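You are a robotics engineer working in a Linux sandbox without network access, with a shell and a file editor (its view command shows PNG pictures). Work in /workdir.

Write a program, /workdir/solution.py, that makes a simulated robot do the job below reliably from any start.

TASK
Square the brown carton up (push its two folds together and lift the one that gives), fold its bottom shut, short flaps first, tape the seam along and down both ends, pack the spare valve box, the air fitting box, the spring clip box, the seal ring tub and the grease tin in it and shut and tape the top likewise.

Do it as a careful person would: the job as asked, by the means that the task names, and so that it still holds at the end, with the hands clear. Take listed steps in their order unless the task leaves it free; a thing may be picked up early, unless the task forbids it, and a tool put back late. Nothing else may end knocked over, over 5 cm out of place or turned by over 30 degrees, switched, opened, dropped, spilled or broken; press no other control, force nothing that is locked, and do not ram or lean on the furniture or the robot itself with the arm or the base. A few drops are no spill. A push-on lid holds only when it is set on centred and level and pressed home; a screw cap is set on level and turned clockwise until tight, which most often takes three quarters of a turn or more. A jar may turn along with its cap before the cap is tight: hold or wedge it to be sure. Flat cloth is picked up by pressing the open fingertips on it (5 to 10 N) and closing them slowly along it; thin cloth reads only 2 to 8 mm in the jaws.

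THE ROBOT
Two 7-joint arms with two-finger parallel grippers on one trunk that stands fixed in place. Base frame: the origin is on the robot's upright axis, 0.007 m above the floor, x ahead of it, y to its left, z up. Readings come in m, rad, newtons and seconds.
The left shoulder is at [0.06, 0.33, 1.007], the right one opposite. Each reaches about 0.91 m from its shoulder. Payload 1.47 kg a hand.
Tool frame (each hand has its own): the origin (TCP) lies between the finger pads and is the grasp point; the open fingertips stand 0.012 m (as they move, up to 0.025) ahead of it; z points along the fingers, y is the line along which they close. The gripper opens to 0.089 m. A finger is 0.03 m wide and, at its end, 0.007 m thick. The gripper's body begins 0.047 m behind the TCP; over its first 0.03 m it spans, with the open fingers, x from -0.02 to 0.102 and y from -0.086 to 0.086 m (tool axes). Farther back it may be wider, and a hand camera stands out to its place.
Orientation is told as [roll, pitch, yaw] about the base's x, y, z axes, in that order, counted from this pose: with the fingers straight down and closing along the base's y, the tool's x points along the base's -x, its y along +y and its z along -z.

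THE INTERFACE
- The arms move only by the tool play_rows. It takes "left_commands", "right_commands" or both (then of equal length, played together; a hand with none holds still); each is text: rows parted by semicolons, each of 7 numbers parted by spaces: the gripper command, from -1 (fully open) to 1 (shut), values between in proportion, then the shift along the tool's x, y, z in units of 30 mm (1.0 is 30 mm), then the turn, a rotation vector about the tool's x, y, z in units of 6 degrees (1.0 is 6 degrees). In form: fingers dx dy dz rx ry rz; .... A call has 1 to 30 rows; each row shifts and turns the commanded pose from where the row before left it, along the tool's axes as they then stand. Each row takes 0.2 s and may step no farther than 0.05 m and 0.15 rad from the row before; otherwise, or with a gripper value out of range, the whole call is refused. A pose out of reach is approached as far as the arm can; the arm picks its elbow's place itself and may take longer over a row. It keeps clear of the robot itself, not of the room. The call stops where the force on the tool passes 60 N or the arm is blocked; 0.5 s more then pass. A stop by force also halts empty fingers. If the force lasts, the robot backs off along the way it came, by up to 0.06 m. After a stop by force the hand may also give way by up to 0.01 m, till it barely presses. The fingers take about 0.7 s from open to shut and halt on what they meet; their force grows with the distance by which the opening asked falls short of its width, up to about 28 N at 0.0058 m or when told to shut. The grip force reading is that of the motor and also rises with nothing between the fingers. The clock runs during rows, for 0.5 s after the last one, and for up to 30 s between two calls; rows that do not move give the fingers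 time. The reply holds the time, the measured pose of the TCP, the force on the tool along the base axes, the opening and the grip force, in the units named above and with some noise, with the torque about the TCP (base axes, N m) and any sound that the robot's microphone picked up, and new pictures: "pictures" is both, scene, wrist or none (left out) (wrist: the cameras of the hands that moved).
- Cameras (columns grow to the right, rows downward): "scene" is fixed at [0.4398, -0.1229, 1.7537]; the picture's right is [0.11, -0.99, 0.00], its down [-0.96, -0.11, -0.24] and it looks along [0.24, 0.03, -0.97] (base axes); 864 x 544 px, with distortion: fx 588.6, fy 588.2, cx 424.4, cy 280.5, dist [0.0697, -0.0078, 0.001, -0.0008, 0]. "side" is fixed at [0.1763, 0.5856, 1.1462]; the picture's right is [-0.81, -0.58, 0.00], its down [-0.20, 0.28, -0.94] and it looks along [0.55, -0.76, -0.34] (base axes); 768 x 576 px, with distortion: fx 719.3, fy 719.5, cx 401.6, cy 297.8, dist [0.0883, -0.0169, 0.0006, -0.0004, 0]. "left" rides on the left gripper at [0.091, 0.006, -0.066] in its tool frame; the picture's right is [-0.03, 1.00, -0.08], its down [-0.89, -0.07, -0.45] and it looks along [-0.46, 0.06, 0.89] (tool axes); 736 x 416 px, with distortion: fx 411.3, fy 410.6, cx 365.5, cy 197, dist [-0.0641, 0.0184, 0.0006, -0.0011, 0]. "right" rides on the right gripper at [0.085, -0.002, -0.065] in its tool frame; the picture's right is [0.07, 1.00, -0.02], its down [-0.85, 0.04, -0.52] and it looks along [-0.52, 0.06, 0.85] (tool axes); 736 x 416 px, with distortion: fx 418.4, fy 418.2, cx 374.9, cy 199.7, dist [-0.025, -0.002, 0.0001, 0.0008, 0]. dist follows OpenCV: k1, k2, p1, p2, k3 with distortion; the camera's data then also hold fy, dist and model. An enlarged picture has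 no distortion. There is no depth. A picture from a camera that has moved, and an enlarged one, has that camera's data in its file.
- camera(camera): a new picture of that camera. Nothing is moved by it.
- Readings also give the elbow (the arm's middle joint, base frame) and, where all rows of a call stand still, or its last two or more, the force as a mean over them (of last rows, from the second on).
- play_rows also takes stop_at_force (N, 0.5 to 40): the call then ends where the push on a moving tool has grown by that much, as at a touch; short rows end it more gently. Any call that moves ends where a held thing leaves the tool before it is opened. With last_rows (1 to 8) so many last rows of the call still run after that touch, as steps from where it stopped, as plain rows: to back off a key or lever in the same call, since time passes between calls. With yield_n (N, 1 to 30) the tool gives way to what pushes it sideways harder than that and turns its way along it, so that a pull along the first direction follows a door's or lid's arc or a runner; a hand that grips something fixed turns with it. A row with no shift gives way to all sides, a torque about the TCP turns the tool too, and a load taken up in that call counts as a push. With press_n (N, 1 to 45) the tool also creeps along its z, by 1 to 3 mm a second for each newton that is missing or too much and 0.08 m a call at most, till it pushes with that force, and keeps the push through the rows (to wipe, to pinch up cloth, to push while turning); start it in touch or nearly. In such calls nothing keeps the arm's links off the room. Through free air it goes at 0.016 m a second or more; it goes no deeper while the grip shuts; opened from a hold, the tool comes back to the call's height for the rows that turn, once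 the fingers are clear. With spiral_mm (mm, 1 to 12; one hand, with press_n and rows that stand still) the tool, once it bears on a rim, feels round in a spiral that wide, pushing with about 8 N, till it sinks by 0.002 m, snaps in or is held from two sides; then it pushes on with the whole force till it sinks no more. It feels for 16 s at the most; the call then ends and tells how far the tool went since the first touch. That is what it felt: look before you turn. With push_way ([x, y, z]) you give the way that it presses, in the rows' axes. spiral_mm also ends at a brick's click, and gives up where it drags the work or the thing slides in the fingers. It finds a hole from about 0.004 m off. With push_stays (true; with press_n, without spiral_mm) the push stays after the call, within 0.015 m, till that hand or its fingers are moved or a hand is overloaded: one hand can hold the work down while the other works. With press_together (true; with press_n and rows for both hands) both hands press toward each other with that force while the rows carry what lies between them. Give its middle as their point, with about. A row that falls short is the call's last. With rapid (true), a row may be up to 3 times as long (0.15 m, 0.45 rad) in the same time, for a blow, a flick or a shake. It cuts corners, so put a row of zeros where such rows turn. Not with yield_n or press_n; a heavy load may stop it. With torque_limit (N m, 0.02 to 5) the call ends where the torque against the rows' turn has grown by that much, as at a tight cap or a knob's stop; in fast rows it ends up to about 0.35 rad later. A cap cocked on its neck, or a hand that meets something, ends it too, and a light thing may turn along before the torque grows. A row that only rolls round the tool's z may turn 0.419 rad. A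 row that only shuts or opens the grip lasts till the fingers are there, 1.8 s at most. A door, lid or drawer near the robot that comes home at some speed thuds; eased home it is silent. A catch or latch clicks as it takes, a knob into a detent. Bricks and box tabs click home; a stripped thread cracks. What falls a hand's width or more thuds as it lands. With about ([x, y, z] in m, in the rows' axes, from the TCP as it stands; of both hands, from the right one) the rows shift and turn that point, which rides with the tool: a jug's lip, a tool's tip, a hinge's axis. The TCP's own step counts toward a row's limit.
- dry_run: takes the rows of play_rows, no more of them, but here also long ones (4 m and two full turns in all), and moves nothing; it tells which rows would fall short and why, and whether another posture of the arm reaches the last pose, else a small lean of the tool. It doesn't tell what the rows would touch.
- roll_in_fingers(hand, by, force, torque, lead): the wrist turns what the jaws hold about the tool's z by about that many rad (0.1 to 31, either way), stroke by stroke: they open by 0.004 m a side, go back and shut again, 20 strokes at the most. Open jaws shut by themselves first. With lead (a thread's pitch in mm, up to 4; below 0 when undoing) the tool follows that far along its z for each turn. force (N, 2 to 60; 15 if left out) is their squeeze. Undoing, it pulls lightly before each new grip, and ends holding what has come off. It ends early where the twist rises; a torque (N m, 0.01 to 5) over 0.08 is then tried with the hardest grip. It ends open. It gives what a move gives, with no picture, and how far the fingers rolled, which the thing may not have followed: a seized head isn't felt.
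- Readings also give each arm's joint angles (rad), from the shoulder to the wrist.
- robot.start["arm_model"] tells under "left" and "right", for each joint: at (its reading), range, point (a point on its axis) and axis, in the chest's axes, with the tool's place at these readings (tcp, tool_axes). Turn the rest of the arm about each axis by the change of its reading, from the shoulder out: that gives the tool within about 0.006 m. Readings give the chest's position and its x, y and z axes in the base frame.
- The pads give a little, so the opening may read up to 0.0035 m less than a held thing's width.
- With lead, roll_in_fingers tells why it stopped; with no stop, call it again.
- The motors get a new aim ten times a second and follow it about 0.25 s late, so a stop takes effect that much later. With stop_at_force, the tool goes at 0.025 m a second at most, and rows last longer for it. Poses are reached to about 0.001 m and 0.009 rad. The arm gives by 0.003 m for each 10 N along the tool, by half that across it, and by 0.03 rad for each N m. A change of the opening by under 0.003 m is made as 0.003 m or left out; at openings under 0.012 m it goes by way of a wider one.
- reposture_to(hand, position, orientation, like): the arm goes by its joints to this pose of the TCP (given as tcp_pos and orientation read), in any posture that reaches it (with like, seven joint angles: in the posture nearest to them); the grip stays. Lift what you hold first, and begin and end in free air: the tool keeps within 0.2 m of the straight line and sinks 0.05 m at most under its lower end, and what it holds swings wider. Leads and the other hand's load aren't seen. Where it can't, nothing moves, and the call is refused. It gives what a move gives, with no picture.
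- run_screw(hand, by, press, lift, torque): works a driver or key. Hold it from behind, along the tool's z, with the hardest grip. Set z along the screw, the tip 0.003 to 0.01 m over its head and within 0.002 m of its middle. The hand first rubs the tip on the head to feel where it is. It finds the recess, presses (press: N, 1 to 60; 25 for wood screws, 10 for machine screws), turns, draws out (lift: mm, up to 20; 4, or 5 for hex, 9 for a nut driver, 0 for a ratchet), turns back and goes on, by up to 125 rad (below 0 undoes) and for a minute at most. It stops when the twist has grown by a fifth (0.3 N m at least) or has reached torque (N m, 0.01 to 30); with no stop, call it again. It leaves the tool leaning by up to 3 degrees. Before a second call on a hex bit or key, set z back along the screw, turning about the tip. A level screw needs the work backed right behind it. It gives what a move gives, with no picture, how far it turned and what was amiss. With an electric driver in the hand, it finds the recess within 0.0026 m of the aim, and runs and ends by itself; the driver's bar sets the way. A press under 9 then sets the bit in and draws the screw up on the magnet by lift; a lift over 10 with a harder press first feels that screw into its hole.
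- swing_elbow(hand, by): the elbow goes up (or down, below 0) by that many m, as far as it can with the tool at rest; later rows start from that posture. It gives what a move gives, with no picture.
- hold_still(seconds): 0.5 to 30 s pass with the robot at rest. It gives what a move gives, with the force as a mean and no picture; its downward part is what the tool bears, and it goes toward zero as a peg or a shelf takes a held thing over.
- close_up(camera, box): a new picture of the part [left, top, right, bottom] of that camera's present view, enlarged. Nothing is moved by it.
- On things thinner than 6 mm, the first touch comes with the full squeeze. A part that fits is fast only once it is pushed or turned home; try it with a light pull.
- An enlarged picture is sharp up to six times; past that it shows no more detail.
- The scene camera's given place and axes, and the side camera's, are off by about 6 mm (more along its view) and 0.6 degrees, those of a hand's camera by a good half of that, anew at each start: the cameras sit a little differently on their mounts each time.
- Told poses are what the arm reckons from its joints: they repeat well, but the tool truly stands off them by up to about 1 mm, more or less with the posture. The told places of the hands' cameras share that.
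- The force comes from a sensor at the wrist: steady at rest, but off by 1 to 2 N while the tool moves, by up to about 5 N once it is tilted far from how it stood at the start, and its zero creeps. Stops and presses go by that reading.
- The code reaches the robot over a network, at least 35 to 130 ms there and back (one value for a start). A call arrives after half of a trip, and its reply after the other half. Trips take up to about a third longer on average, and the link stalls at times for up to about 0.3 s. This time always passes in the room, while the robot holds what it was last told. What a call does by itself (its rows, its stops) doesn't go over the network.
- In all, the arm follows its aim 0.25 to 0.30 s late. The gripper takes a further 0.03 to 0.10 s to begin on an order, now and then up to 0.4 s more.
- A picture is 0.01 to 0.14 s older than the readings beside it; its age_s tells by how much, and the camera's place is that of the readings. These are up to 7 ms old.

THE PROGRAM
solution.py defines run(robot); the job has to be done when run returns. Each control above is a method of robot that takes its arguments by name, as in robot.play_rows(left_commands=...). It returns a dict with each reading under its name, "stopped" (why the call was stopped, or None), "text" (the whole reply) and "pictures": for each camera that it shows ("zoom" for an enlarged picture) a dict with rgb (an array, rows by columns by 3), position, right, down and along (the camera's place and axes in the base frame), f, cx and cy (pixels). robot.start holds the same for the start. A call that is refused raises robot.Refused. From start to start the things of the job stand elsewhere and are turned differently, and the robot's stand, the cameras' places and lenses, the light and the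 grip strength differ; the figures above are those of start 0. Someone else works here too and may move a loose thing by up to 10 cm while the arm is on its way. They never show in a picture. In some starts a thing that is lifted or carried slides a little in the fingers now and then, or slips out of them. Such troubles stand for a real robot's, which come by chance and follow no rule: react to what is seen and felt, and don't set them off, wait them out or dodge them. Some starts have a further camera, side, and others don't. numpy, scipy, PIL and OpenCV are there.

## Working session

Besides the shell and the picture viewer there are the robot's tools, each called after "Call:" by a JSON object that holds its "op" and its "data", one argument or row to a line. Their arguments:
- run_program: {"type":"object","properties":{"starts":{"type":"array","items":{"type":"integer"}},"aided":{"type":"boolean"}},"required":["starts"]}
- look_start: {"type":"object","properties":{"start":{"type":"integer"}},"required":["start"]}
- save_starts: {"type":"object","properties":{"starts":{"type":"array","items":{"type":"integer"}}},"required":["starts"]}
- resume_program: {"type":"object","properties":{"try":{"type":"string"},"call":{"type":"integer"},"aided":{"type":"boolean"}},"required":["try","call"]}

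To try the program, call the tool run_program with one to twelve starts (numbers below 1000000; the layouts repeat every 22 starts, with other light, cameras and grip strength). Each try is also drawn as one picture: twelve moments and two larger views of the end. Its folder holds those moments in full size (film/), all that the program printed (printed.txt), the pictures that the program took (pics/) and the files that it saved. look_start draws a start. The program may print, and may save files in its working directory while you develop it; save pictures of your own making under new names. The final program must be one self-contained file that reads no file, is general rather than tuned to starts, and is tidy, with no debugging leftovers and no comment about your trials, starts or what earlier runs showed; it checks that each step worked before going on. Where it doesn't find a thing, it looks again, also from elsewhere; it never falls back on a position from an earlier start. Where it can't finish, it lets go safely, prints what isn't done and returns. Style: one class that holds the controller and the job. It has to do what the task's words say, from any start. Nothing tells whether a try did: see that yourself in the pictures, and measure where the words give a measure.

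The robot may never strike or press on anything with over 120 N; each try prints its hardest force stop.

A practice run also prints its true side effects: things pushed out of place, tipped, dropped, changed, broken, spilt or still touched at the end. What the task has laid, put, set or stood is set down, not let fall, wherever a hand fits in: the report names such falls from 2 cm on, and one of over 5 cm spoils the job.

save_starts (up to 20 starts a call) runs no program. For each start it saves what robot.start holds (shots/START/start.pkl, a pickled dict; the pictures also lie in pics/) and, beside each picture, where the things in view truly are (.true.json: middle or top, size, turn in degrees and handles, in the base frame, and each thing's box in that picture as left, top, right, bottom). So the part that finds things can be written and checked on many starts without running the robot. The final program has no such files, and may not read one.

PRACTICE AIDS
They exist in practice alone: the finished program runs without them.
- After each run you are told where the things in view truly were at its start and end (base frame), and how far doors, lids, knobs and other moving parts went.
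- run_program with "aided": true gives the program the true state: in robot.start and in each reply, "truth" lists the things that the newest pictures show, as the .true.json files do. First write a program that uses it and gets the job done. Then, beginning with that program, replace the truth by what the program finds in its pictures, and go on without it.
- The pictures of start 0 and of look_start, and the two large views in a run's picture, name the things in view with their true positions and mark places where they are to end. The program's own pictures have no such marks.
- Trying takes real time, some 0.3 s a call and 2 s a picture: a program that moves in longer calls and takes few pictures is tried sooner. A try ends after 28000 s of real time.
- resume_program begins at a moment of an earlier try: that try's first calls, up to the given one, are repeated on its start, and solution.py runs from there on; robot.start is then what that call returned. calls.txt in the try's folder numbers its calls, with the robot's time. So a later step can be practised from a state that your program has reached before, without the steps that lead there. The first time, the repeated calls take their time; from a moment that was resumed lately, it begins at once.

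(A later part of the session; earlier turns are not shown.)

Call:
{"op": "run_program", "data": {
  "starts": [139,145,147,144],
  "aided": true
}}

```text
start 139: the program ran to its end; ended at 510 s after 291 calls; force stops 0; side effects: sp gun on the floor; picture: runs/054_start139/film.png
truly, at the start (base frame, m): brown carton middle [0.712, -0.241, 0.765], turned -97.0 degrees; spare valve box middle [0.673, -0.025, 0.782], turned -178.0 degrees; brown carton inside top [0.668, -0.236, 0.852], turned -97.0 degrees; air fitting box middle [0.713, 0.207, 0.78], turned -108.0 degrees; spring clip box middle [0.542, 0.076, 0.778], turned 14.0 degrees; seal ring tub middle [0.535, -0.073, 0.784], turned -45.0 degrees; grease tin middle [0.806, 0.129, 0.78], turned -159.0 degrees; brown carton front bottom flap middle [0.619, -0.23, 0.765], turned to 0.0 degrees (shut 90.0, open 0.0); brown carton left bottom flap middle [0.627, -0.196, 0.772], turned to 0.0 degrees (shut 90.0, open 0.0); brown carton back bottom flap middle [0.598, -0.399, 0.775], turned to 0.0 degrees (shut 90.0, open 0.0); brown carton right bottom flap middle [0.598, -0.434, 0.768], turned to -0.0 degrees (shut 90.0, open 0.0); brown carton left wall middle [0.716, -0.207, 0.772], turned to 2.0 degrees (shut 90.0, open 0.0); brown carton back wall middle [0.691, -0.41, 0.775], turned to 178.0 degrees (shut 90.0, open 0.0)
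truly, at the end (base frame, m): brown carton middle [0.57, -0.162, 0.9], turned -33.0 degrees; spare valve box middle [0.624, 0.14, 0.782], turned 162.0 degrees; brown carton inside top [0.617, -0.089, 0.945], turned -33.0 degrees; air fitting box middle [0.713, 0.207, 0.78], turned -108.0 degrees; spring clip box middle [0.7, 0.305, 0.778], turned -2.0 degrees; seal ring tub middle [0.789, 0.319, 0.784], turned -5.0 degrees; grease tin middle [0.806, 0.129, 0.78], turned -159.0 degrees; brown carton back bottom flap middle [0.651, -0.048, 0.977], turned to 53.0 degrees (shut 90.0, open 0.0); brown carton left bottom flap middle [0.553, -0.049, 0.948], turned to 88.9 degrees (shut 90.0, open 0.0)
truly, parts that move: brown carton front bottom flap turns from 90 (shut) to 0 (open) degrees: 0 at the start, -0.1 to 90.3 on the way, 52.9 at the end; brown carton left bottom flap turns from 90 (shut) to 0 (open) degrees: 0 at the start, 0 to 96.9 on the way, 88.9 at the end; brown carton back bottom flap turns from 90 (shut) to 0 (open) degrees: 0 at the start, 0 to 90.3 on the way, 53 at the end; brown carton right bottom flap turns from 90 (shut) to 0 (open) degrees: -0 at the start, -0 to 96.7 on the way, 88.9 at the end; brown carton left wall turns from 90 (shut) to 0 (open) degrees: 2 at the start, 2 to 109.1 on the way, 87.9 at the end; brown carton back wall turns from 90 (shut) to 0 (open) degrees: 178 at the start, 45 to 178 on the way, 92.1 at the end; brown carton right wall turns from 90 (shut) to 0 (open) degrees: 2 at the start, 2 to 135 on the way, 87.9 at the end; brown carton back top flap turns from 90 (shut) to 0 (open) degrees: 0 at the start, -0.2 to 0.2 on the way, -0.2 at the end

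start 145: the program ran to its end; ended at 1001 s after 547 calls; force stops 0; side effects: none; picture: runs/054_start145/film.png
truly, at the start (base frame, m): brown carton middle [0.645, -0.269, 0.762], turned -89.0 degrees; spare valve box middle [0.644, -0.073, 0.779], turned -14.0 degrees; brown carton inside top [0.6, -0.27, 0.849], turned -89.0 degrees; air fitting box middle [0.718, 0.164, 0.777], turned -171.0 degrees; spring clip box middle [0.594, 0.036, 0.775], turned -144.0 degrees; seal ring tub middle [0.539, -0.107, 0.781], turned -43.0 degrees; grease tin middle [0.712, 0.035, 0.777], turned 114.0 degrees; brown carton back bottom flap middle [0.555, -0.441, 0.772], turned to 0.0 degrees (shut 90.0, open 0.0); brown carton right bottom flap middle [0.56, -0.476, 0.765], turned to -0.0 degrees (shut 90.0, open 0.0); brown carton front bottom flap middle [0.551, -0.271, 0.762], turned to 0.0 degrees (shut 90.0, open 0.0); brown carton left bottom flap middle [0.554, -0.236, 0.769], turned to 0.0 degrees (shut 90.0, open 0.0); brown carton back wall middle [0.649, -0.439, 0.772], turned to 178.0 degrees (shut 90.0, open 0.0); brown carton right wall middle [0.65, -0.474, 0.765], turned to 2.0 degrees (shut 90.0, open 0.0); brown carton left wall middle [0.644, -0.234, 0.769], turned to 2.0 degrees (shut 90.0, open 0.0); brown carton back top flap middle [0.743, -0.436, 0.772], turned to 0.0 degrees (shut 90.0, open 0.0); brown carton right top flap middle [0.74, -0.472, 0.765], turned to -0.0 degrees (shut 90.0, open 0.0)
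truly, at the end (base frame, m): brown carton middle [0.584, -0.163, 0.897], turned -33.0 degrees; spare valve box middle [0.626, 0.319, 0.779], turned -1.0 degrees; brown carton inside top [0.631, -0.091, 0.941], turned -33.0 degrees; air fitting box middle [0.718, 0.164, 0.777], turned -171.0 degrees; spring clip box middle [0.715, 0.246, 0.775], turned 173.0 degrees; seal ring tub middle [0.789, 0.304, 0.781], turned 28.0 degrees; grease tin middle [0.626, 0.229, 0.777], turned 128.0 degrees; brown carton back bottom flap middle [0.66, -0.047, 0.974], turned to 52.0 degrees (shut 90.0, open 0.0); brown carton left bottom flap middle [0.565, -0.048, 0.946], turned to 87.4 degrees (shut 90.0, open 0.0)
truly, parts that move: brown carton back bottom flap turns from 90 (shut) to 0 (open) degrees: 0 at the start, 0 to 90.3 on the way, 52 at the end; brown carton right bottom flap turns from 90 (shut) to 0 (open) degrees: -0 at the start, -0 to 95 on the way, 87.4 at the end; brown carton front bottom flap turns from 90 (shut) to 0 (open) degrees: 0 at the start, -0.1 to 90.3 on the way, 52 at the end; brown carton left bottom flap turns from 90 (shut) to 0 (open) degrees: 0 at the start, 0 to 99.1 on the way, 87.4 at the end; brown carton back wall turns from 90 (shut) to 0 (open) degrees: 178 at the start, 45 to 178 on the way, 90.1 at the end; brown carton right wall turns from 90 (shut) to 0 (open) degrees: 2 at the start, 2 to 135 on the way, 89.9 at the end; brown carton left wall turns from 90 (shut) to 0 (open) degrees: 2 at the start, 2 to 109.4 on the way, 89.9 at the end; brown carton back top flap turns from 90 (shut) to 0 (open) degrees: 0 at the start, -0.2 to 0.1 on the way, -0 at the end

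start 147: the program ran to its end; ended at 819 s after 442 calls; force stops 0; side effects: none; picture: runs/054_start147/film.png
truly, at the start (base frame, m): brown carton middle [0.695, -0.15, 0.766], turned -95.0 degrees; spare valve box middle [0.619, 0.266, 0.783], turned -74.0 degrees; brown carton inside top [0.65, -0.146, 0.852], turned -95.0 degrees; air fitting box middle [0.541, 0.183, 0.781], turned 19.0 degrees; spring clip box middle [0.651, 0.119, 0.779], turned -48.0 degrees; seal ring tub middle [0.549, 0.089, 0.784], turned 90.0 degrees; grease tin middle [0.818, 0.246, 0.78], turned 179.0 degrees; brown carton front bottom flap middle [0.601, -0.142, 0.766], turned to -0.0 degrees (shut 90.0, open 0.0); brown carton back bottom flap middle [0.587, -0.311, 0.775], turned to 0.0 degrees (shut 90.0, open 0.0); brown carton left bottom flap middle [0.608, -0.107, 0.773], turned to 0.0 degrees (shut 90.0, open 0.0); brown carton right bottom flap middle [0.588, -0.346, 0.769], turned to -0.0 degrees (shut 90.0, open 0.0); brown carton left wall middle [0.698, -0.115, 0.773], turned to 2.0 degrees (shut 90.0, open 0.0); brown carton back wall middle [0.68, -0.319, 0.775], turned to 178.0 degrees (shut 90.0, open 0.0); brown carton right wall middle [0.677, -0.354, 0.769], turned to 2.0 degrees (shut 90.0, open 0.0); brown carton left top flap middle [0.787, -0.122, 0.773], turned to 0.0 degrees (shut 90.0, open 0.0); brown carton front top flap middle [0.788, -0.158, 0.766], turned to -0.0 degrees (shut 90.0, open 0.0)
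truly, at the end (base frame, m): brown carton middle [0.602, -0.132, 0.9], turned -33.0 degrees; spare valve box middle [0.619, 0.266, 0.783], turned -74.0 degrees; brown carton inside top [0.649, -0.06, 0.945], turned -33.0 degrees; air fitting box middle [0.541, 0.183, 0.781], turned 19.0 degrees; spring clip box middle [0.76, 0.184, 0.779], turned -12.0 degrees; seal ring tub middle [0.791, 0.334, 0.784], turned 117.0 degrees; grease tin middle [0.818, 0.246, 0.78], turned 179.0 degrees; brown carton left bottom flap middle [0.584, -0.017, 0.949], turned to 87.8 degrees (shut 90.0, open 0.0); brown carton back bottom flap middle [0.679, -0.016, 0.977], turned to 52.3 degrees (shut 90.0, open 0.0); brown carton left wall middle [0.548, 0.007, 0.9], turned to 89.4 degrees (shut 90.0, open 0.0)
truly, parts that move: brown carton front bottom flap turns from 90 (shut) to 0 (open) degrees: -0 at the start, -0.1 to 90.3 on the way, 52.3 at the end; brown carton back bottom flap turns from 90 (shut) to 0 (open) degrees: 0 at the start, 0 to 90.3 on the way, 52.3 at the end; brown carton left bottom flap turns from 90 (shut) to 0 (open) degrees: 0 at the start, 0 to 97.7 on the way, 87.8 at the end; brown carton right bottom flap turns from 90 (shut) to 0 (open) degrees: -0 at the start, -0 to 95.9 on the way, 87.8 at the end; brown carton left wall turns from 90 (shut) to 0 (open) degrees: 2 at the start, 2 to 109.2 on the way, 89.4 at the end; brown carton back wall turns from 90 (shut) to 0 (open) degrees: 178 at the start, 45 to 178 on the way, 90.6 at the end; brown carton right wall turns from 90 (shut) to 0 (open) degrees: 2 at the start, 2 to 135 on the way, 89.4 at the end; brown carton left top flap turns from 90 (shut) to 0 (open) degrees: 0 at the start, 0 to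 0 on the way, 0 at the end

start 144: the program ran to its end; ended at 511 s after 295 calls; force stops 0; side effects: sp gun on the floor; picture: runs/054_start144/film.png
truly, at the start (base frame, m): brown carton middle [0.609, -0.209, 0.767], turned -71.0 degrees; spare valve box middle [0.7, 0.227, 0.785], turned 88.0 degrees; brown carton inside top [0.567, -0.224, 0.854], turned -71.0 degrees; air fitting box middle [0.609, 0.255, 0.783], turned -54.0 degrees; spring clip box middle [0.739, 0.089, 0.781], turned -70.0 degrees; seal ring tub middle [0.602, 0.033, 0.785], turned -11.0 degrees; grease tin middle [0.558, 0.115, 0.782], turned 151.0 degrees; brown carton left bottom flap middle [0.513, -0.206, 0.774], turned to 0.0 degrees (shut 90.0, open 0.0); brown carton front bottom flap middle [0.521, -0.24, 0.767], turned to 0.0 degrees (shut 90.0, open 0.0); brown carton left wall middle [0.598, -0.176, 0.774], turned to 2.0 degrees (shut 90.0, open 0.0)
truly, at the end (base frame, m): brown carton middle [0.594, -0.158, 0.902], turned -34.0 degrees; spare valve box middle [0.7, 0.227, 0.785], turned 88.0 degrees; brown carton inside top [0.643, -0.086, 0.946], turned -34.0 degrees; air fitting box middle [0.609, 0.255, 0.783], turned -54.0 degrees; spring clip box middle [0.791, 0.365, 0.781], turned 3.0 degrees; seal ring tub middle [0.774, 0.275, 0.785], turned 13.0 degrees; grease tin middle [0.671, 0.335, 0.782], turned 175.0 degrees; brown carton left bottom flap middle [0.58, -0.044, 0.949], turned to 88.8 degrees (shut 90.0, open 0.0); brown carton back bottom flap middle [0.678, -0.046, 0.978], turned to 52.9 degrees (shut 90.0, open 0.0)
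truly, parts that move: brown carton left bottom flap turns from 90 (shut) to 0 (open) degrees: 0 at the start, 0 to 99.9 on the way, 88.8 at the end; brown carton front bottom flap turns from 90 (shut) to 0 (open) degrees: 0 at the start, -1.1 to 90.3 on the way, 52.9 at the end; brown carton left wall turns from 90 (shut) to 0 (open) degrees: 2 at the start, 2 to 109.7 on the way, 88 at the end; brown carton right bottom flap turns from 90 (shut) to 0 (open) degrees: -0 at the start, -0 to 95.2 on the way, 88.8 at the end; brown carton back bottom flap turns from 90 (shut) to 0 (open) degrees: 0 at the start, 0 to 90.3 on the way, 52.9 at the end; brown carton right wall turns from 90 (shut) to 0 (open) degrees: 2 at the start, 2 to 135 on the way, 88 at the end; brown carton back wall turns from 90 (shut) to 0 (open) degrees: 178 at the start, 45 to 178 on the way, 92 at the end; brown carton right top flap turns from 90 (shut) to 0 (open) degrees: -0 at the start, -0 to -0 on the way, -0 at the end
```

```bash
cd /workdir; for s in 139 144; do echo "=== $s"; sed -n '/STEP 4/,$p' runs/054_start$s/log.txt | grep -v "carton \|inhand" | cut -c1-220 | head -60; done
```

```text
=== 139
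STEP 4 tape_seam call 181 t 344
  186 gun ('[754 -629]', 1, 1)
  188 gun ('[754 -630]', 0, 1)
  195 DROP 0.75
  205 gun ('[811 -355]', -163, -1)
  205 RIGHT
  214 gun ('[754 -449]', -119, -1)
  214 RIGHT
  224 gun ('[636 -516]', -120, -1)
  224 RIGHT
  237 gun None
  239 gun None
  241 gun None
  243 gun None
  245 gun None
! 245 the tape gun was not found look_for_gun:799<take_gun:1352<lay:1765
  251 gun None
  253 gun None
  255 gun None
  257 gun None
  259 gun None
! 259 the tape gun was not found look_for_gun:799<take_gun:1352<tape_seam:1538
  265 gun None
  267 gun None
  269 gun None
  271 gun None
  273 gun None
! 273 the tape gun was not found look_for_gun:799<take_gun:1352<tape_seam:1538
  279 gun None
  281 gun None
  283 gun None
  285 gun None
  287 gun None
! 287 the tape gun was not found look_for_gun:799<take_gun:1352<tape_seam:1538
Stopped: the tape gun was not found. Not done: tape the bottom; stand it upright; pack the items; fold the top shut; tape the top; put the tape gun back
=== 144
STEP 4 tape_seam call 183 t 348
  188 gun ('[765 -550]', 7, 1)
  190 gun ('[764 -549]', 7, 1)
  197 DROP 0.56
  207 gun ('[815 -329]', -115, -1)
  207 RIGHT
  217 gun ('[720 -422]', -114, -1)
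  228 gun ('[631 -506]', -113, -1)
  228 RIGHT
  241 gun None
  243 gun None
  245 gun None
  247 gun None
  249 gun None
! 249 the tape gun was not found look_for_gun:799<take_gun:1352<lay:1765
  255 gun None
  257 gun None
  259 gun None
  261 gun None
  263 gun None
! 263 the tape gun was not found look_for_gun:799<take_gun:1352<tape_seam:1538
  269 gun None
  271 gun None
  273 gun None
  275 gun None
  277 gun None
! 277 the tape gun was not found look_for_gun:799<take_gun:1352<tape_seam:1538
  283 gun None
  285 gun None
  287 gun None
  289 gun None
  291 gun None
! 291 the tape gun was not found look_for_gun:799<take_gun:1352<tape_seam:1538
Stopped: the tape gun was not found. Not done: tape the bottom; stand it upright; pack the items; fold the top shut; tape the top; put the tape gun back
```

```bash
cd /workdir; cat src/d_job.py
```

```text
    # ------------------------------------------------------------------------------------------ clearing the table

    def get_bearings(self):
        """Finds the table and what is on it, and picks the spot to work on."""
        for hand in HANDS:
            self.rest(hand)
        self.calibrate("right")
        pictures = self.calibrate("left")
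        self.find_edges(pictures)
        self.look_at_sleeve()
        self.rest("right")
        self.look_for_items()
        self.feel_table()
        self.find_edges(pictures)
        self.look_for_gun()
        self.gun_home = self.gun
        normal, distance = self.edges[0]
        x = max(0.615, (distance + 0.07 * normal[1]) / normal[0] + 0.133)
        y = min(-0.05, 0.33 - np.sqrt(max(0.7 ** 2 - (x - 0.06) ** 2, 0)))
        self.spot = np.array([x, y, self.table])

    def feel_table(self):
        """Finds the table's height by touching it where it is bare."""
        things = [*self.items.values(), self.flat_carton()]
        free = max((point for point in self.table_points(0.05) if self.within_reach("left", (point, tool(0, 8)))),
                   key=lambda point: min(distance_to(thing, point)[0] for thing in things))
        self.travel("left", touching(free + 0.12 * Z, Z, tool(self.bearing("left", free), 15)))
        self.opening["left"] = 0
        self.shift("left", -0.09 * Z, speed=0.08)
        if not self.shift("left", -0.07 * Z, stop_at_force=3):
            raise RuntimeError("the table was not felt")
        position, rotation = self.pose("left")
        self.table = (position + rotation @ [-0.0135, 0, TIP[2] - 0.002])[2] - 0.0025
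        self.shift("left", 0.1 * Z)

    def table_points(self, margin):
        """A grid over the left part of the table."""
        points = np.array([(x, y, self.table) for x in np.arange(0.46, 0.9, 0.015) for y in np.arange(-0.1, 0.5, 0.015)])
        return points[self.inside_table(points) > margin]

    def inside_table(self, points):
        return np.min([points @ normal - distance for normal, distance in self.edges], axis=0)

    def flat_carton(self):
        return dict(foot=self.at(-HALF_WIDTH, 0, 0), heading=self.heading, size=(0.42, 0.275, 0.013), round=False)

    def standing_carton(self):
        return dict(foot=self.spot, heading=ASKEW, size=(0.26, 0.19, 0.2), round=False)

    def others(self, name):
        return [item for other, item in self.items.items() if other != name]

    def grip_pose(self, item, heading, pitch, lead=0):
        point = item["foot"] + lead * level(heading) + (item["size"][2] - 0.008) * Z
        return placed(point, tool(heading, pitch), np.array([0, 0, 0.012]))

    def room_for_hand(self, pose, item, obstacles):
        points = hand_points(pose, item["size"][1] + 0.016)
        return min([distance_to(thing, points).min() for thing in obstacles], default=1)

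    def plan_grip(self, item, obstacles, pitches, lead=0, least_room=0.002):
        """The heading and pitch from which the left hand takes an item best, or None."""
        bearing = self.bearing("left", item["foot"])
        headings = bearing + np.arange(-90, 91, 15) if item["round"] else item["heading"] + np.array([0, 180])
        choices = []
        for heading, pitch in itertools.product(headings, pitches):
            pose = self.grip_pose(item, heading, pitch, lead)
            aside = abs(wrap(heading - bearing))
            if aside < 125 and self.within_reach("left", pose) and self.within_reach("left", shifted(pose, 0.1 * Z)):
                room = self.room_for_hand(pose, item, obstacles)
                if room > least_room:
                    choices.append((min(room, 0.015) - 3e-5 * (aside + abs(pitch)), heading, pitch))
        return max(choices)[1:] if choices else None

    def out_of_the_way(self, item, margin=0):
        """Whether an item is clear of the room that the carton and the hands at its ends take up."""
        x, y, _ = (outline_of(item) - self.spot).T
        return np.all(y > np.interp(x, [0.08, 0.2], [0.18, 0.14]) + margin)

    def ready_to_pack(self, name, items):
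        """Whether an item is out of the carton's way and can be gripped as its slot asks."""
        item, kind = items[name], ITEMS[name]
        obstacles = [self.standing_carton()] + [items[other] for other in items if other != name]
        return self.out_of_the_way(item) and bool(self.plan_grip(item, obstacles, [kind["pitch"]], kind["lead"]))

    def plan_parking(self, name, pitch, obstacles, choosy):
        """A place out of the way for an item, or None; if choosy, one where it is ready to pack and hinders no other."""
        ready = [name] + [other for other in self.items if other != name and self.ready_to_pack(other, self.items)]
        points = self.table_points(0.035)
        points = points[(points[:, 1] > self.spot[1] + 0.18) & (distance_to(self.items[name], points) > 0)
                        & (np.min([distance_to(thing, points) for thing in obstacles], axis=0) > 0.03)]
        ranges = np.linalg.norm((points - self.arms["left"]["points"][0])[:, :2], axis=1)
        cost = np.abs(ranges - 0.66 - 0.004 * ITEMS[name]["pitch"]) + 0.3 * np.abs(points[:, 1] - 0.28)
        for room, aside in itertools.product((0.012, 0.004), (0, 30, -30, 60, -60, 90)):
            for point in points[np.argsort(cost)]:
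                item = dict(self.items[name], foot=point, heading=self.bearing("left", point) + aside)
                outline, pose = outline_of(item), self.grip_pose(item, item["heading"], pitch)
                if not (self.within_reach("left", shifted(pose, 0.1 * Z + 0.008 * X))
                        and self.inside_table(outline).min() > 0.008 + room and self.out_of_the_way(item, 0.008)
                        and min(distance_to(thing, outline).min() for thing in obstacles) > 0.01 + room
                        and self.room_for_hand(pose, item, obstacles) > room):
                    continue
                grown = dict(item, size=np.add(item["size"], (room, room, 0)), foot=point + 0.008 * X)
                if not choosy or all(self.ready_to_pack(other, {**self.items, name: grown}) for other in ready):
                    return item
        return None

    def plan_pull(self, item, obstacles):
        """The nearest place to which an item can be slid and where it can then be gripped, or None."""
        points, outline = self.table_points(0.07), outline_of(item)
        points = points[np.argsort(np.linalg.norm(points - item["foot"], axis=1))][4:]
        for gap, point in itertools.product((0.012, 0), points):
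            path = np.vstack([outline + part * (point - item["foot"]) for part in np.linspace(0.1, 1, 10)])
            beyond = dict(item, foot=point + 0.025 * level(self.bearing("left", point)))
            if (all(distance_to(thing, path).min() > gap for thing in obstacles)
                    and self.plan_grip(dict(item, foot=point), obstacles, (10, 25), least_room=0.01)
                    and self.plan_grip(beyond, [], (10, 25))):
                return point
        return None

    def make_room(self):
        """Puts aside the items that are in the carton's way or too far off to be gripped."""
        for _ in range(12):
            self.look_for_items()
            waiting = [name for name, item in self.items.items()
                       if not (self.out_of_the_way(item) and self.plan_grip(item, [], PITCHES))]
            if not waiting:
                return
            self.rearrange(waiting, self.flat_carton())
        raise RuntimeError("the items could not be put aside")

    def rearrange(self, names, carton):
        """Parks one of these items. If none can be gripped, it slides one clear, or else clears a lane for that."""
        names = sorted(names, key=lambda name: self.items[name]["foot"][0])
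        if any(self.put_aside(name, [carton]) for name in names):
            return
        for name in names:
            point = self.plan_pull(self.items[name], self.others(name) + [carton])
            if point is not None:
                self.pull(name, point)
                return
        for name in names:
            foot, point = self.items[name]["foot"], self.plan_pull(self.items[name], [carton])
            if point is None:
                continue
            lane = dict(foot=(foot + point) / 2, heading=heading_of(point - foot), round=False,
                        size=(np.linalg.norm(point - foot) + 0.14, 0.14, 0.005))
            gaps = {other: distance_to(lane, outline_of(self.items[other])).min() for other in self.items if other != name}
            if any(self.put_aside(other, [carton, lane]) for other in sorted(gaps, key=gaps.get)):
                return
        raise RuntimeError("these cannot be reached or put aside: " + ", ".join(names))

    def put_aside(self, name, avoid):
        """Moves an item to a parking place; returns whether there is a way to do that."""
        obstacles = self.others(name) + avoid
        for choosy, room, pitch in itertools.product((True, False), (0.01, 0.002), PITCHES):
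            grip = self.plan_grip(self.items[name], obstacles, [pitch], least_room=room)
            parked = grip and self.plan_parking(name, pitch, obstacles, choosy)
            if parked:
                if self.pick(name, *grip):
                    self.park(name, parked, pitch)
                return True
        return False

    def pull(self, name, point):
        """Slides an item to a point, with the nearer hand."""
        foot = self.items[name]["foot"]
        hand = "left" if foot[1] > 0 else "right"
        if self.look_closely(hand, name, self.grip_pose(self.items[name], self.bearing(hand, foot), 45, -0.03)):
            item = self.items[name]
            way = point - item["foot"]
            behind = np.arange(0, 0.07, 0.002)
            to_edge = behind[distance_to(item, item["foot"] - np.outer(behind, unit(way))) < 0.003].max()
            self.drag(hand, self.hooking(hand, item["foot"] + item["size"][2] * Z, to_edge, way), way, press=6)
            self.rest(hand)
            self.look_for_items()

    def pick(self, name, heading, pitch, lead=0):
        """Lifts an item with the left hand, unless it is no longer where it was; returns whether it did."""
        if not self.look_closely("left", name, self.grip_pose(self.items[name], heading, pitch)):
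            return False
        item = self.items[name]
        if not item["round"]:
            heading += wrap(2 * (item["heading"] - heading)) / 2
        pose = self.grip_pose(item, heading, pitch, lead)
        self.opening["left"] = max(item["size"][1:]) + 0.016
        self.move(left=[shifted(pose, 0.055 * Z), shifted(pose, 0.032 * Z)], speed=0.12)
        if self.move(left=pose, stop_at_force=5):
            raise RuntimeError(f"the fingers do not get round the {name}")
        self.grip(item)
        self.move(left=shifted(pose, 0.07 * Z), speed=0.12)
        return True

    def grip(self, item):
        """Closes the left fingers on an item; on a box no harder than it takes, since its card would crush.

        A box may lie on either of its long faces, so its larger width is tried first.
        """
        widths = [item["size"][1]] if item["round"] else sorted(item["size"][1:], reverse=True)
        for width, squeeze in itertools.product(widths, [0.01] if item["round"] else (0.0026, 0.0038, 0.005, 0.0062)):
            self.fingers("left", width - squeeze)
            if self.now["left_finger_force"] > 5.5:
                self.holding["left"] = True
                item["size"][1:] = self.now["left_opening"] + 0.001, item["size"][1:].sum() - width
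                return
            self.fingers("left", width + 0.004)
        raise RuntimeError("an item was not felt between the fingers")

    def set_down(self, item, pose, dodge):
        """Lowers the held item to a pose and lets go; if it meets something on the way, it dodges by a vector."""
        for dodges in range(3):
            if dodges:
                self.shift("left", 0.006 * Z, dodge, speed=0.04)
            self.move(left=shifted(pose, dodges * dodge - 0.008 * Z), stop_at_force=3)
            if self.pose("left")[0][2] - pose[0][2] < 0.014:
                break
        self.holding["left"] = False
        self.fingers("left", item["size"][1] + 0.007)

    def park(self, name, parked, pitch):
        parked["size"] = self.items[name]["size"]
        pose = self.grip_pose(parked, parked["heading"], pitch)
        self.move(left=[self.halfway(shifted(pose, 0.07 * Z)), shifted(pose, 0.07 * Z), shifted(pose, 0.03 * Z)])
        self.set_down(parked, pose, -0.025 * Y)
        self.shift("left", 0.1 * Z)
        self.items[name] = parked

    def halfway(self, pose):
        """A pose halfway to another, by which the left hand turns the way that its wrist allows."""
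        position, rotation = self.aim["left"]
        bearing = self.bearing("left", position)
        here, there = (wrap(heading_of(axes[:, 0]) - bearing) for axes in (rotation, pose[1]))
        return (position + pose[0]) / 2, turn(Z, (there - here) / 2) @ rotation

    # --------------------------------------------------------------------------------------------- squaring it up

    def at(self, along, across, height):
        """A point by the carton: along its length toward the left, across it away from the robot, over the table."""
        return self.foot + along * level(self.heading) + across * level(self.heading - 90) + height * Z

    def square_up(self):
        for _ in range(9):
            angle = self.look_at_sleeve()
            if angle > 81:
                return
            if angle > 14:
                self.set_creases()
            else:
                self.open_sleeve()
        raise RuntimeError("the carton does not stay square")

    def at_folds(self, angle, force, across=(0, 0)):
        """The poses in which the hands push on the sleeve's two folds with a force, while it is open by an angle."""
        edge, give, climb = np.array([-0.015, 0, 0.0215]), force / STIFFNESS, np.interp(angle, [55, 90], [0, 0.06])
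        left = self.at(HALF_LENGTH + 0.002 - give - climb * cos(angle), across[0], 0.001 + climb * sin(angle))
        right = self.at(give - HALF_LENGTH - 0.003 - 2 * HALF_WIDTH * cos(angle), across[1],
                        2 * HALF_WIDTH * sin(angle) - 0.005 - angle / 15000)
        return (placed(left, tool(self.heading, -np.clip(angle - 60, 0, 35)), edge),
                placed(right, tool(self.heading - 180), edge))

    def room_by_gun(self, pose, opening):
        """How far the right hand keeps from the gun in a pose."""
        origin, axes = self.gun
        points = np.vstack([hand_points(pose, opening), hand_points(pose, 0.4 * opening)])
        return min(distance_to(dict(foot=origin + axes @ [x, y, 0], heading=heading_of(axes[:, 0]),
                                    size=(length, width, 0.04), round=length == width), points).min()
                   for x, y, length, width in GUN_PARTS)
< truncated lines 269-577 >
...  """Slides the gun nearer: by its handle if it lies crosswise, which turns it too, or else by its roll."""
        origin, axes = self.gun
        outward = level(self.bearing("right", origin + axes @ GUN_HUB))
        crosswise = outward @ axes[:, 1]
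        if abs(crosswise) > 0.5:
            top, to_edge = [-0.215, GUN_GRIP[1], 0.012], 0.014
            way = -0.06 * unit(outward + np.sign(crosswise) * axes[:, 1])
        else:
            top, to_edge, way = GUN_HUB, ROLL_RADIUS, -0.07 * outward
        self.drag("right", self.hooking("right", origin + axes @ top, to_edge, way), way)

    def fetch_gun(self):
        """Slides a fallen gun by its roll toward the free part of the table before the right arm."""
        origin, axes = self.gun
        top = origin + axes @ (GUN_HUB * [1, 1, axes[2, 2]])
        way = (self.spot - top) * [1, 1, 0] + [-0.02, -0.46, 0]
        way *= min(1, 0.13 / np.linalg.norm(way))
        self.drag("right", self.hooking("right", top, ROLL_RADIUS, way, self.standing_carton()), way)

    def right_gun(self):
        """Lays a gun that has fallen awkwardly hub up, with its handle toward the robot.

        Lifted by the handle's end, it swings down between the fingers, and can then be laid on either side.
        """
        origin, axes = self.gun
        end = origin + axes @ GUN_END
        bearing = self.bearing("right", end)
        heading = bearing + wrap(heading_of(axes[:, 0] * axes[2, 2]) - bearing)
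        grips = [(end, tool(heading, pitch)) for pitch in (0, -15, 20, -28, 35)]
        grip = next((grip for grip in grips if self.within_reach("right", shifted(grip, 0.11 * Z))), None)
        if not grip:
            self.fetch_gun()
            return
        self.travel("right", shifted(grip, 0.1 * Z))
        hang = np.array([0.57, -0.45, self.table + 0.32])
        roller = np.array([self.spot[0] + 0.16, -0.5, self.table])
        twist = self.bearing("right", hang) - bearing
        try:
            if self.grip_handle(grip):
                self.move(right=[shifted(grip, 0.1 * Z), (hang, tool(heading + twist)), (hang, tool(heading / 2)),
                                 (hang, tool(0, 20))], speed=0.1)
                self.move(right=[(roller + turn(Y, slope) @ [GUN_END[0] - 0.025, 0, 0.032], tool(0, 35 + slope / 3))
                                 for slope in (80, 60, 45, 30, 15, 5)], speed=0.1)
        finally:
            self.shift("right", (self.table + GUN_HALF_WIDTH + 0.003 - self.aim["right"][0][2]) * Z, stop_at_force=8)
            self.leave_handle()

    def place_for_gun(self):
        """The pose in which the gun was found, or the nearest to it that the arm reaches."""
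        home, axes = self.gun_home
        middle = home + axes @ GUN_MIDDLE
        nearer = -level(self.bearing("right", middle))
        choices = itertools.product(np.arange(0, 0.2, 0.01), range(-60, 61, 6))
        for distance, twist in sorted(choices, key=lambda choice: np.hypot((choice[0] / 0.04) ** 2, (choice[1] / 25) ** 2)):
            rotation = turn(Z, twist) @ axes
            place = middle + distance * nearer - rotation @ GUN_MIDDLE, rotation
            if self.within_reach("right", shifted(self.holding_gun(place), 0.05 * Z)):
                return place
        raise RuntimeError("the tape gun's place is out of reach")

    def put_gun_back(self):
        pose = self.holding_gun(self.place_for_gun())
        self.travel("right", self.carrying_pose())
        self.move(right=[shifted(pose, 0.12 * Z - 0.05 * X), shifted(pose, 0.035 * Z)], speed=0.15)
        self.move(right=shifted(pose, 0.001 * Z), stop_at_force=10)
        self.leave_handle()

    def roll_on_wall(self, end, slope, *heights):
        """Presses the roller on the near (1) or far (-1) wall at height after height; returns the along aimed at."""
        along = end * (HALF_LENGTH + BOARD + ROLLER + 0.012)
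        self.move(right=self.roller_at(along, heights[0], slope), speed=0.1)
        self.gun_weight, opening, push = self.force("right"), self.now["right_opening"], 0
        for height in heights:
            for _ in range(8):
                along -= end * np.clip((6.5 - push) * (1 / STIFFNESS + GUN_GIVE * sin(slope) ** 2), -0.004, 0.012)
                self.roll((along, height, slope))
                push = end * (self.force("right") - self.gun_weight) @ level(self.heading)
                pried = self.now["right_opening"] > opening + 0.0009  # a weak grip passes on no more
                if push > (4.3 if pried else 5.7):
                    break
            else:
                raise RuntimeError("the roller did not bear on the carton's end")
        return along

    def roll_on_seam(self, height, *stops):
        """Rolls from stop to stop, each an along and a slope, and keeps up the push; returns the height aimed at."""
        for along, slope in stops:
            for _ in range(3):
                self.roll((along, height, slope))
                push = np.linalg.norm(self.force("right") - self.gun_weight)
                height += np.clip((push - 8) * (1 / STIFFNESS + GUN_GIVE * cos(slope) ** 2), -0.005, 0.004)
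                if push > 5.5:
                    break
            else:
                raise RuntimeError("the roller did not bear on the seam")
        return height

    def roll(self, *way):
        self.move(right=[self.roller_at(*point) for point in way], speed=0.04, spin=20)

    def lay_strip(self):
        """Lays one strip up the far end, along the seam and down the near end, and cuts it."""
        end = HALF_LENGTH + BOARD
        self.travel("right", self.roller_at(-0.16, 0.02, 81, -0.14), POSTURE_TAPE)
        self.measure_gun_in_hand()
        self.hold_seam()
        self.move(right=[self.roller_at(-0.165, -0.052, 81, -0.1), self.roller_at(-0.165, -0.052, 81)], speed=0.15)
        self.sounds = []
        far = self.roll_on_wall(-1, 81, -0.052)
        self.roll((far, -0.008, 76), (-end - 0.008, 0.003, 74), (-end - 0.004, ROLLER, 73), (-end + 0.006, ROLLER, 73))
        height = self.roll_on_seam(0.007, (-end + 0.014, 73), (-0.075, 73), (-0.025, 73))
        if "rip" not in self.sounds:
            raise RuntimeError("the tape was not heard to unroll")

        # Tape and roller hold the flaps now; the left hand makes way, and then steadies the carton from the side.
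        pin = placed(self.at(0, 0.025, self.middle + HALF_HEIGHT), tool(90, -30))
        lifted = shifted(self.aim["left"], 0.06 * Z + 0.01 * level(self.heading))
        self.seam_held = False
        self.move(left=[lifted, shifted(lifted, 0.12 * level(self.heading - 90)), shifted(pin, 0.05 * Z + 0.16 * Y)])
        self.roll_on_seam(height, (0.02, 66), (0.07, 58), (end - 0.008, 42))
        self.move(left=shifted(pin, 0.025 * Z))
        self.move(left=shifted(pin, -0.012 * Z), speed=0.04)
        self.roll((end, ROLLER, 40), (end + 0.02, ROLLER, 40))
        near = self.roll_on_wall(1, 39, -0.012, -0.033, -0.053)

        # Raising the handle brings the blade to the wall.
        self.sounds = []
        for slope in (44, 48, 51, 54):
            self.roll((near + 0.003, -0.053, slope))
            if "snap" in self.sounds:
                break
        self.move(right=[self.roller_at(0.165, -0.05, 45), self.roller_at(0.165, 0.04, 50), self.roller_at(0.12, 0.1, 50, -0.03)],
                  left=[self.aim["left"], shifted(pin, 0.05 * Z), shifted(pin, 0.1 * Z + 0.15 * Y)], speed=0.13)

    def tape_seam(self):
        """Tapes the seam; once more if the tape is not seen all along."""
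        strips = 0
        while self.seam_held or not self.tape_is_laid():
            if strips == 2:
                raise RuntimeError("the tape does not lie all along the seam and down both ends")
            if not self.seam_held:
                self.turn_shut(ASKEW)
                self.shut_long_flaps()
            self.look_at_seam()
            self.take_gun()
            self.lay_strip()
            self.put_gun_back()
            strips += 1

    def tidy_gun(self):
        """Puts the gun back if it is not where it belongs."""
        self.look_for_gun()
        (origin, axes), (home, home_axes) = self.gun, self.place_for_gun()
        if (np.linalg.norm(origin - home + (axes - home_axes) @ GUN_MIDDLE) > 0.02
                or abs(wrap(heading_of(axes[:, 0]) - heading_of(home_axes[:, 0]))) > 10):
            self.take_gun()
            self.put_gun_back()

    # --------------------------------------------------------------------------------------------------- packing

    def pack(self):
        """Packs the items that are left, while the right hand backs the carton."""
        for name in ITEMS:
            if name not in self.packed:
                self.look_for_items()
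                self.pack_item(name)
        self.leave_carton()
        self.look_at_carton(shut=False)

    def pack_item(self, name):
        kind, carton = ITEMS[name], self.standing_carton()
        for _ in range(8):
            grip = self.plan_grip(self.items[name], self.others(name) + [carton], [kind["pitch"]], kind["lead"], 0)
            if not grip:
                self.leave_carton()
                self.rearrange([name], carton)
                continue
            self.back_up_carton()
            if self.pick(name, *grip, kind["lead"]):
                self.put_in(name)
                return
        raise RuntimeError(f"the {name} could not be packed")

    def backing_pose(self):
        """The pose in which the right fingertips lie against the carton's near long wall."""
        return placed(self.at(0, -HALF_WIDTH - BOARD - 0.001, 0.08), tool(self.heading - 90, 60), np.array([0.0145, 0, 0.012]))

    def backs_carton(self):
        return np.linalg.norm(self.aim["right"][0] - self.backing_pose()[0]) < 0.02

    def back_up_carton(self):
        """Sets the right hand against the carton, so that it cannot be pushed that way."""
        away, pose = level(self.heading - 90), self.backing_pose()
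        if not self.backs_carton():
            self.travel("right", shifted(pose, 0.17 * Z - 0.06 * away))
            self.opening["right"] = OPEN
            self.move(right=shifted(pose, -0.03 * away))
        self.move(right=pose, speed=0.04)

    def leave_carton(self):
        if self.backs_carton():
            self.shift("right", -0.06 * level(self.heading - 90), 0.17 * Z)

    def put_in(self, name):
        """Carries the held item over the flaps, lowers it into the middle of the carton and on into its slot."""
        kind, far = ITEMS[name], self.heading - 180
        item = dict(self.items[name], foot=self.at(*kind["slot"], 2 * BOARD))
        slot = self.grip_pose(item, far + kind["turn"], kind["pitch"], kind["lead"])
        gate = (self.at(0, 0, 0.275), tool(far, 18))
        self.move(left=(self.aim["left"][0] * [0.9, 1, 0] + gate[0][2] * Z, tool(heading_of(self.aim["left"][1][:, 0]), 18)))
        try:
            self.move(left=[self.halfway(gate), gate])
            self.move(left=[shifted(gate, -0.08 * Z), shifted(slot, 0.07 * Z), shifted(slot, 0.055 * Z)], speed=0.1)
            self.set_down(item, slot, 0.011 * level(self.heading - 90))
        finally:  # an item that slips out over the opening is in the carton too
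            if not self.holding["left"] and distance_to(self.standing_carton(), self.pose("left")[0] * [1, 1, 0]) < -0.02:
                self.packed.append(name)
                del self.items[name]
        self.shift("left", 0.045 * Z, speed=0.08)
        if kind["sweep"]:
            self.sweep(item, *kind["sweep"])
        self.move(left=[shifted(slot, 0.07 * Z), shifted(gate, -0.08 * Z), gate], speed=0.12)

    def sweep(self, item, along, pitch):
        """Pushes a box over to the near long wall; the fingers rise as they go, so that they do not wedge it."""
        _, width, height = item["size"]

        def finger(across, lift, roll):
            point = self.at(along, across, height + lift + 0.0155 * sin(pitch))
            return placed(point, tool(self.heading - 180, pitch, roll))

        self.fingers("left", 0)
        start, end = width / 2 + 0.015, width + 0.01 - HALF_WIDTH
        self.move(left=finger(start, 0.022, 11), speed=0.08)
        self.move(left=[finger(start, -0.008, 11), finger(start - 0.008, -0.008, 4), finger(end, -0.002, -8)],
                  stop_at_force=7)
        self.move(left=[finger(end + 0.01, 0.002, -8), finger(0, 0.025, 0)], speed=0.08)

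    # --------------------------------------------------------------------------------------------------- the job

    def steps(self):
        """The steps of the job, each with how often it may be begun."""
        return [("find the things", self.get_bearings, 2),
                ("make room", self.make_room, 6),
                ("square the carton up", self.stand_bottom_up, 4),
                ("fold the bottom shut", self.fold_shut, 1),
                ("tape the bottom", self.tape_seam, 4),
                ("stand it upright", self.stand_upright, 3),
                ("pack the items", self.pack, 8),
                ("fold the top shut", self.fold_shut, 1),
                ("tape the top", self.tape_seam, 4),
                ("put the tape gun back", self.tidy_gun, 3)]

    def persist(self, step, tries):
        """Does a step; where that fails, the hands let go, and it is begun anew."""
        for tried in range(tries):
            try:
                if tried:
                    self.let_go("right")
                    if not self.seam_held:
                        self.let_go("left")
                step()
                return
            except RuntimeError:
                if tried == tries - 1:
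                    raise

    def let_go(self, hand):
        """Sets down what a hand holds, and takes the hand up and away."""
        if hand == "left" and self.holding[hand]:
            self.shift(hand, (self.table - self.aim[hand][0][2]) * Z, stop_at_force=3)
            self.holding[hand] = False
            self.fingers(hand, self.now["left_opening"] + 0.012)
        ways = [shifted(self.aim[hand], rise * Z) for rise in np.arange(0, self.table + 0.34 - self.aim[hand][0][2], 0.02)]
        self.move(**{hand: [pose for pose in ways if self.within_reach(hand, pose)][-1:]}, speed=0.12)
        if self.holding[hand]:
            self.shift(hand, 0.08 * Z - 0.03 * X)
            self.put_gun_back()
        self.rest(hand)

    def do_job(self):
        steps = self.steps()
        for done, (_, step, tries) in enumerate(steps):
            try:
                self.persist(step, tries)
            except (RuntimeError, self.robot.Refused) as error:
                print(f"Stopped: {error}. Not done:", "; ".join(name for name, *_ in steps[done:]))
                break
        for hand in HANDS[::-1]:
            try:
                self.let_go(hand)
            except (RuntimeError, self.robot.Refused) as error:
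                print(f"The {hand} hand is not clear: {error}.")
```

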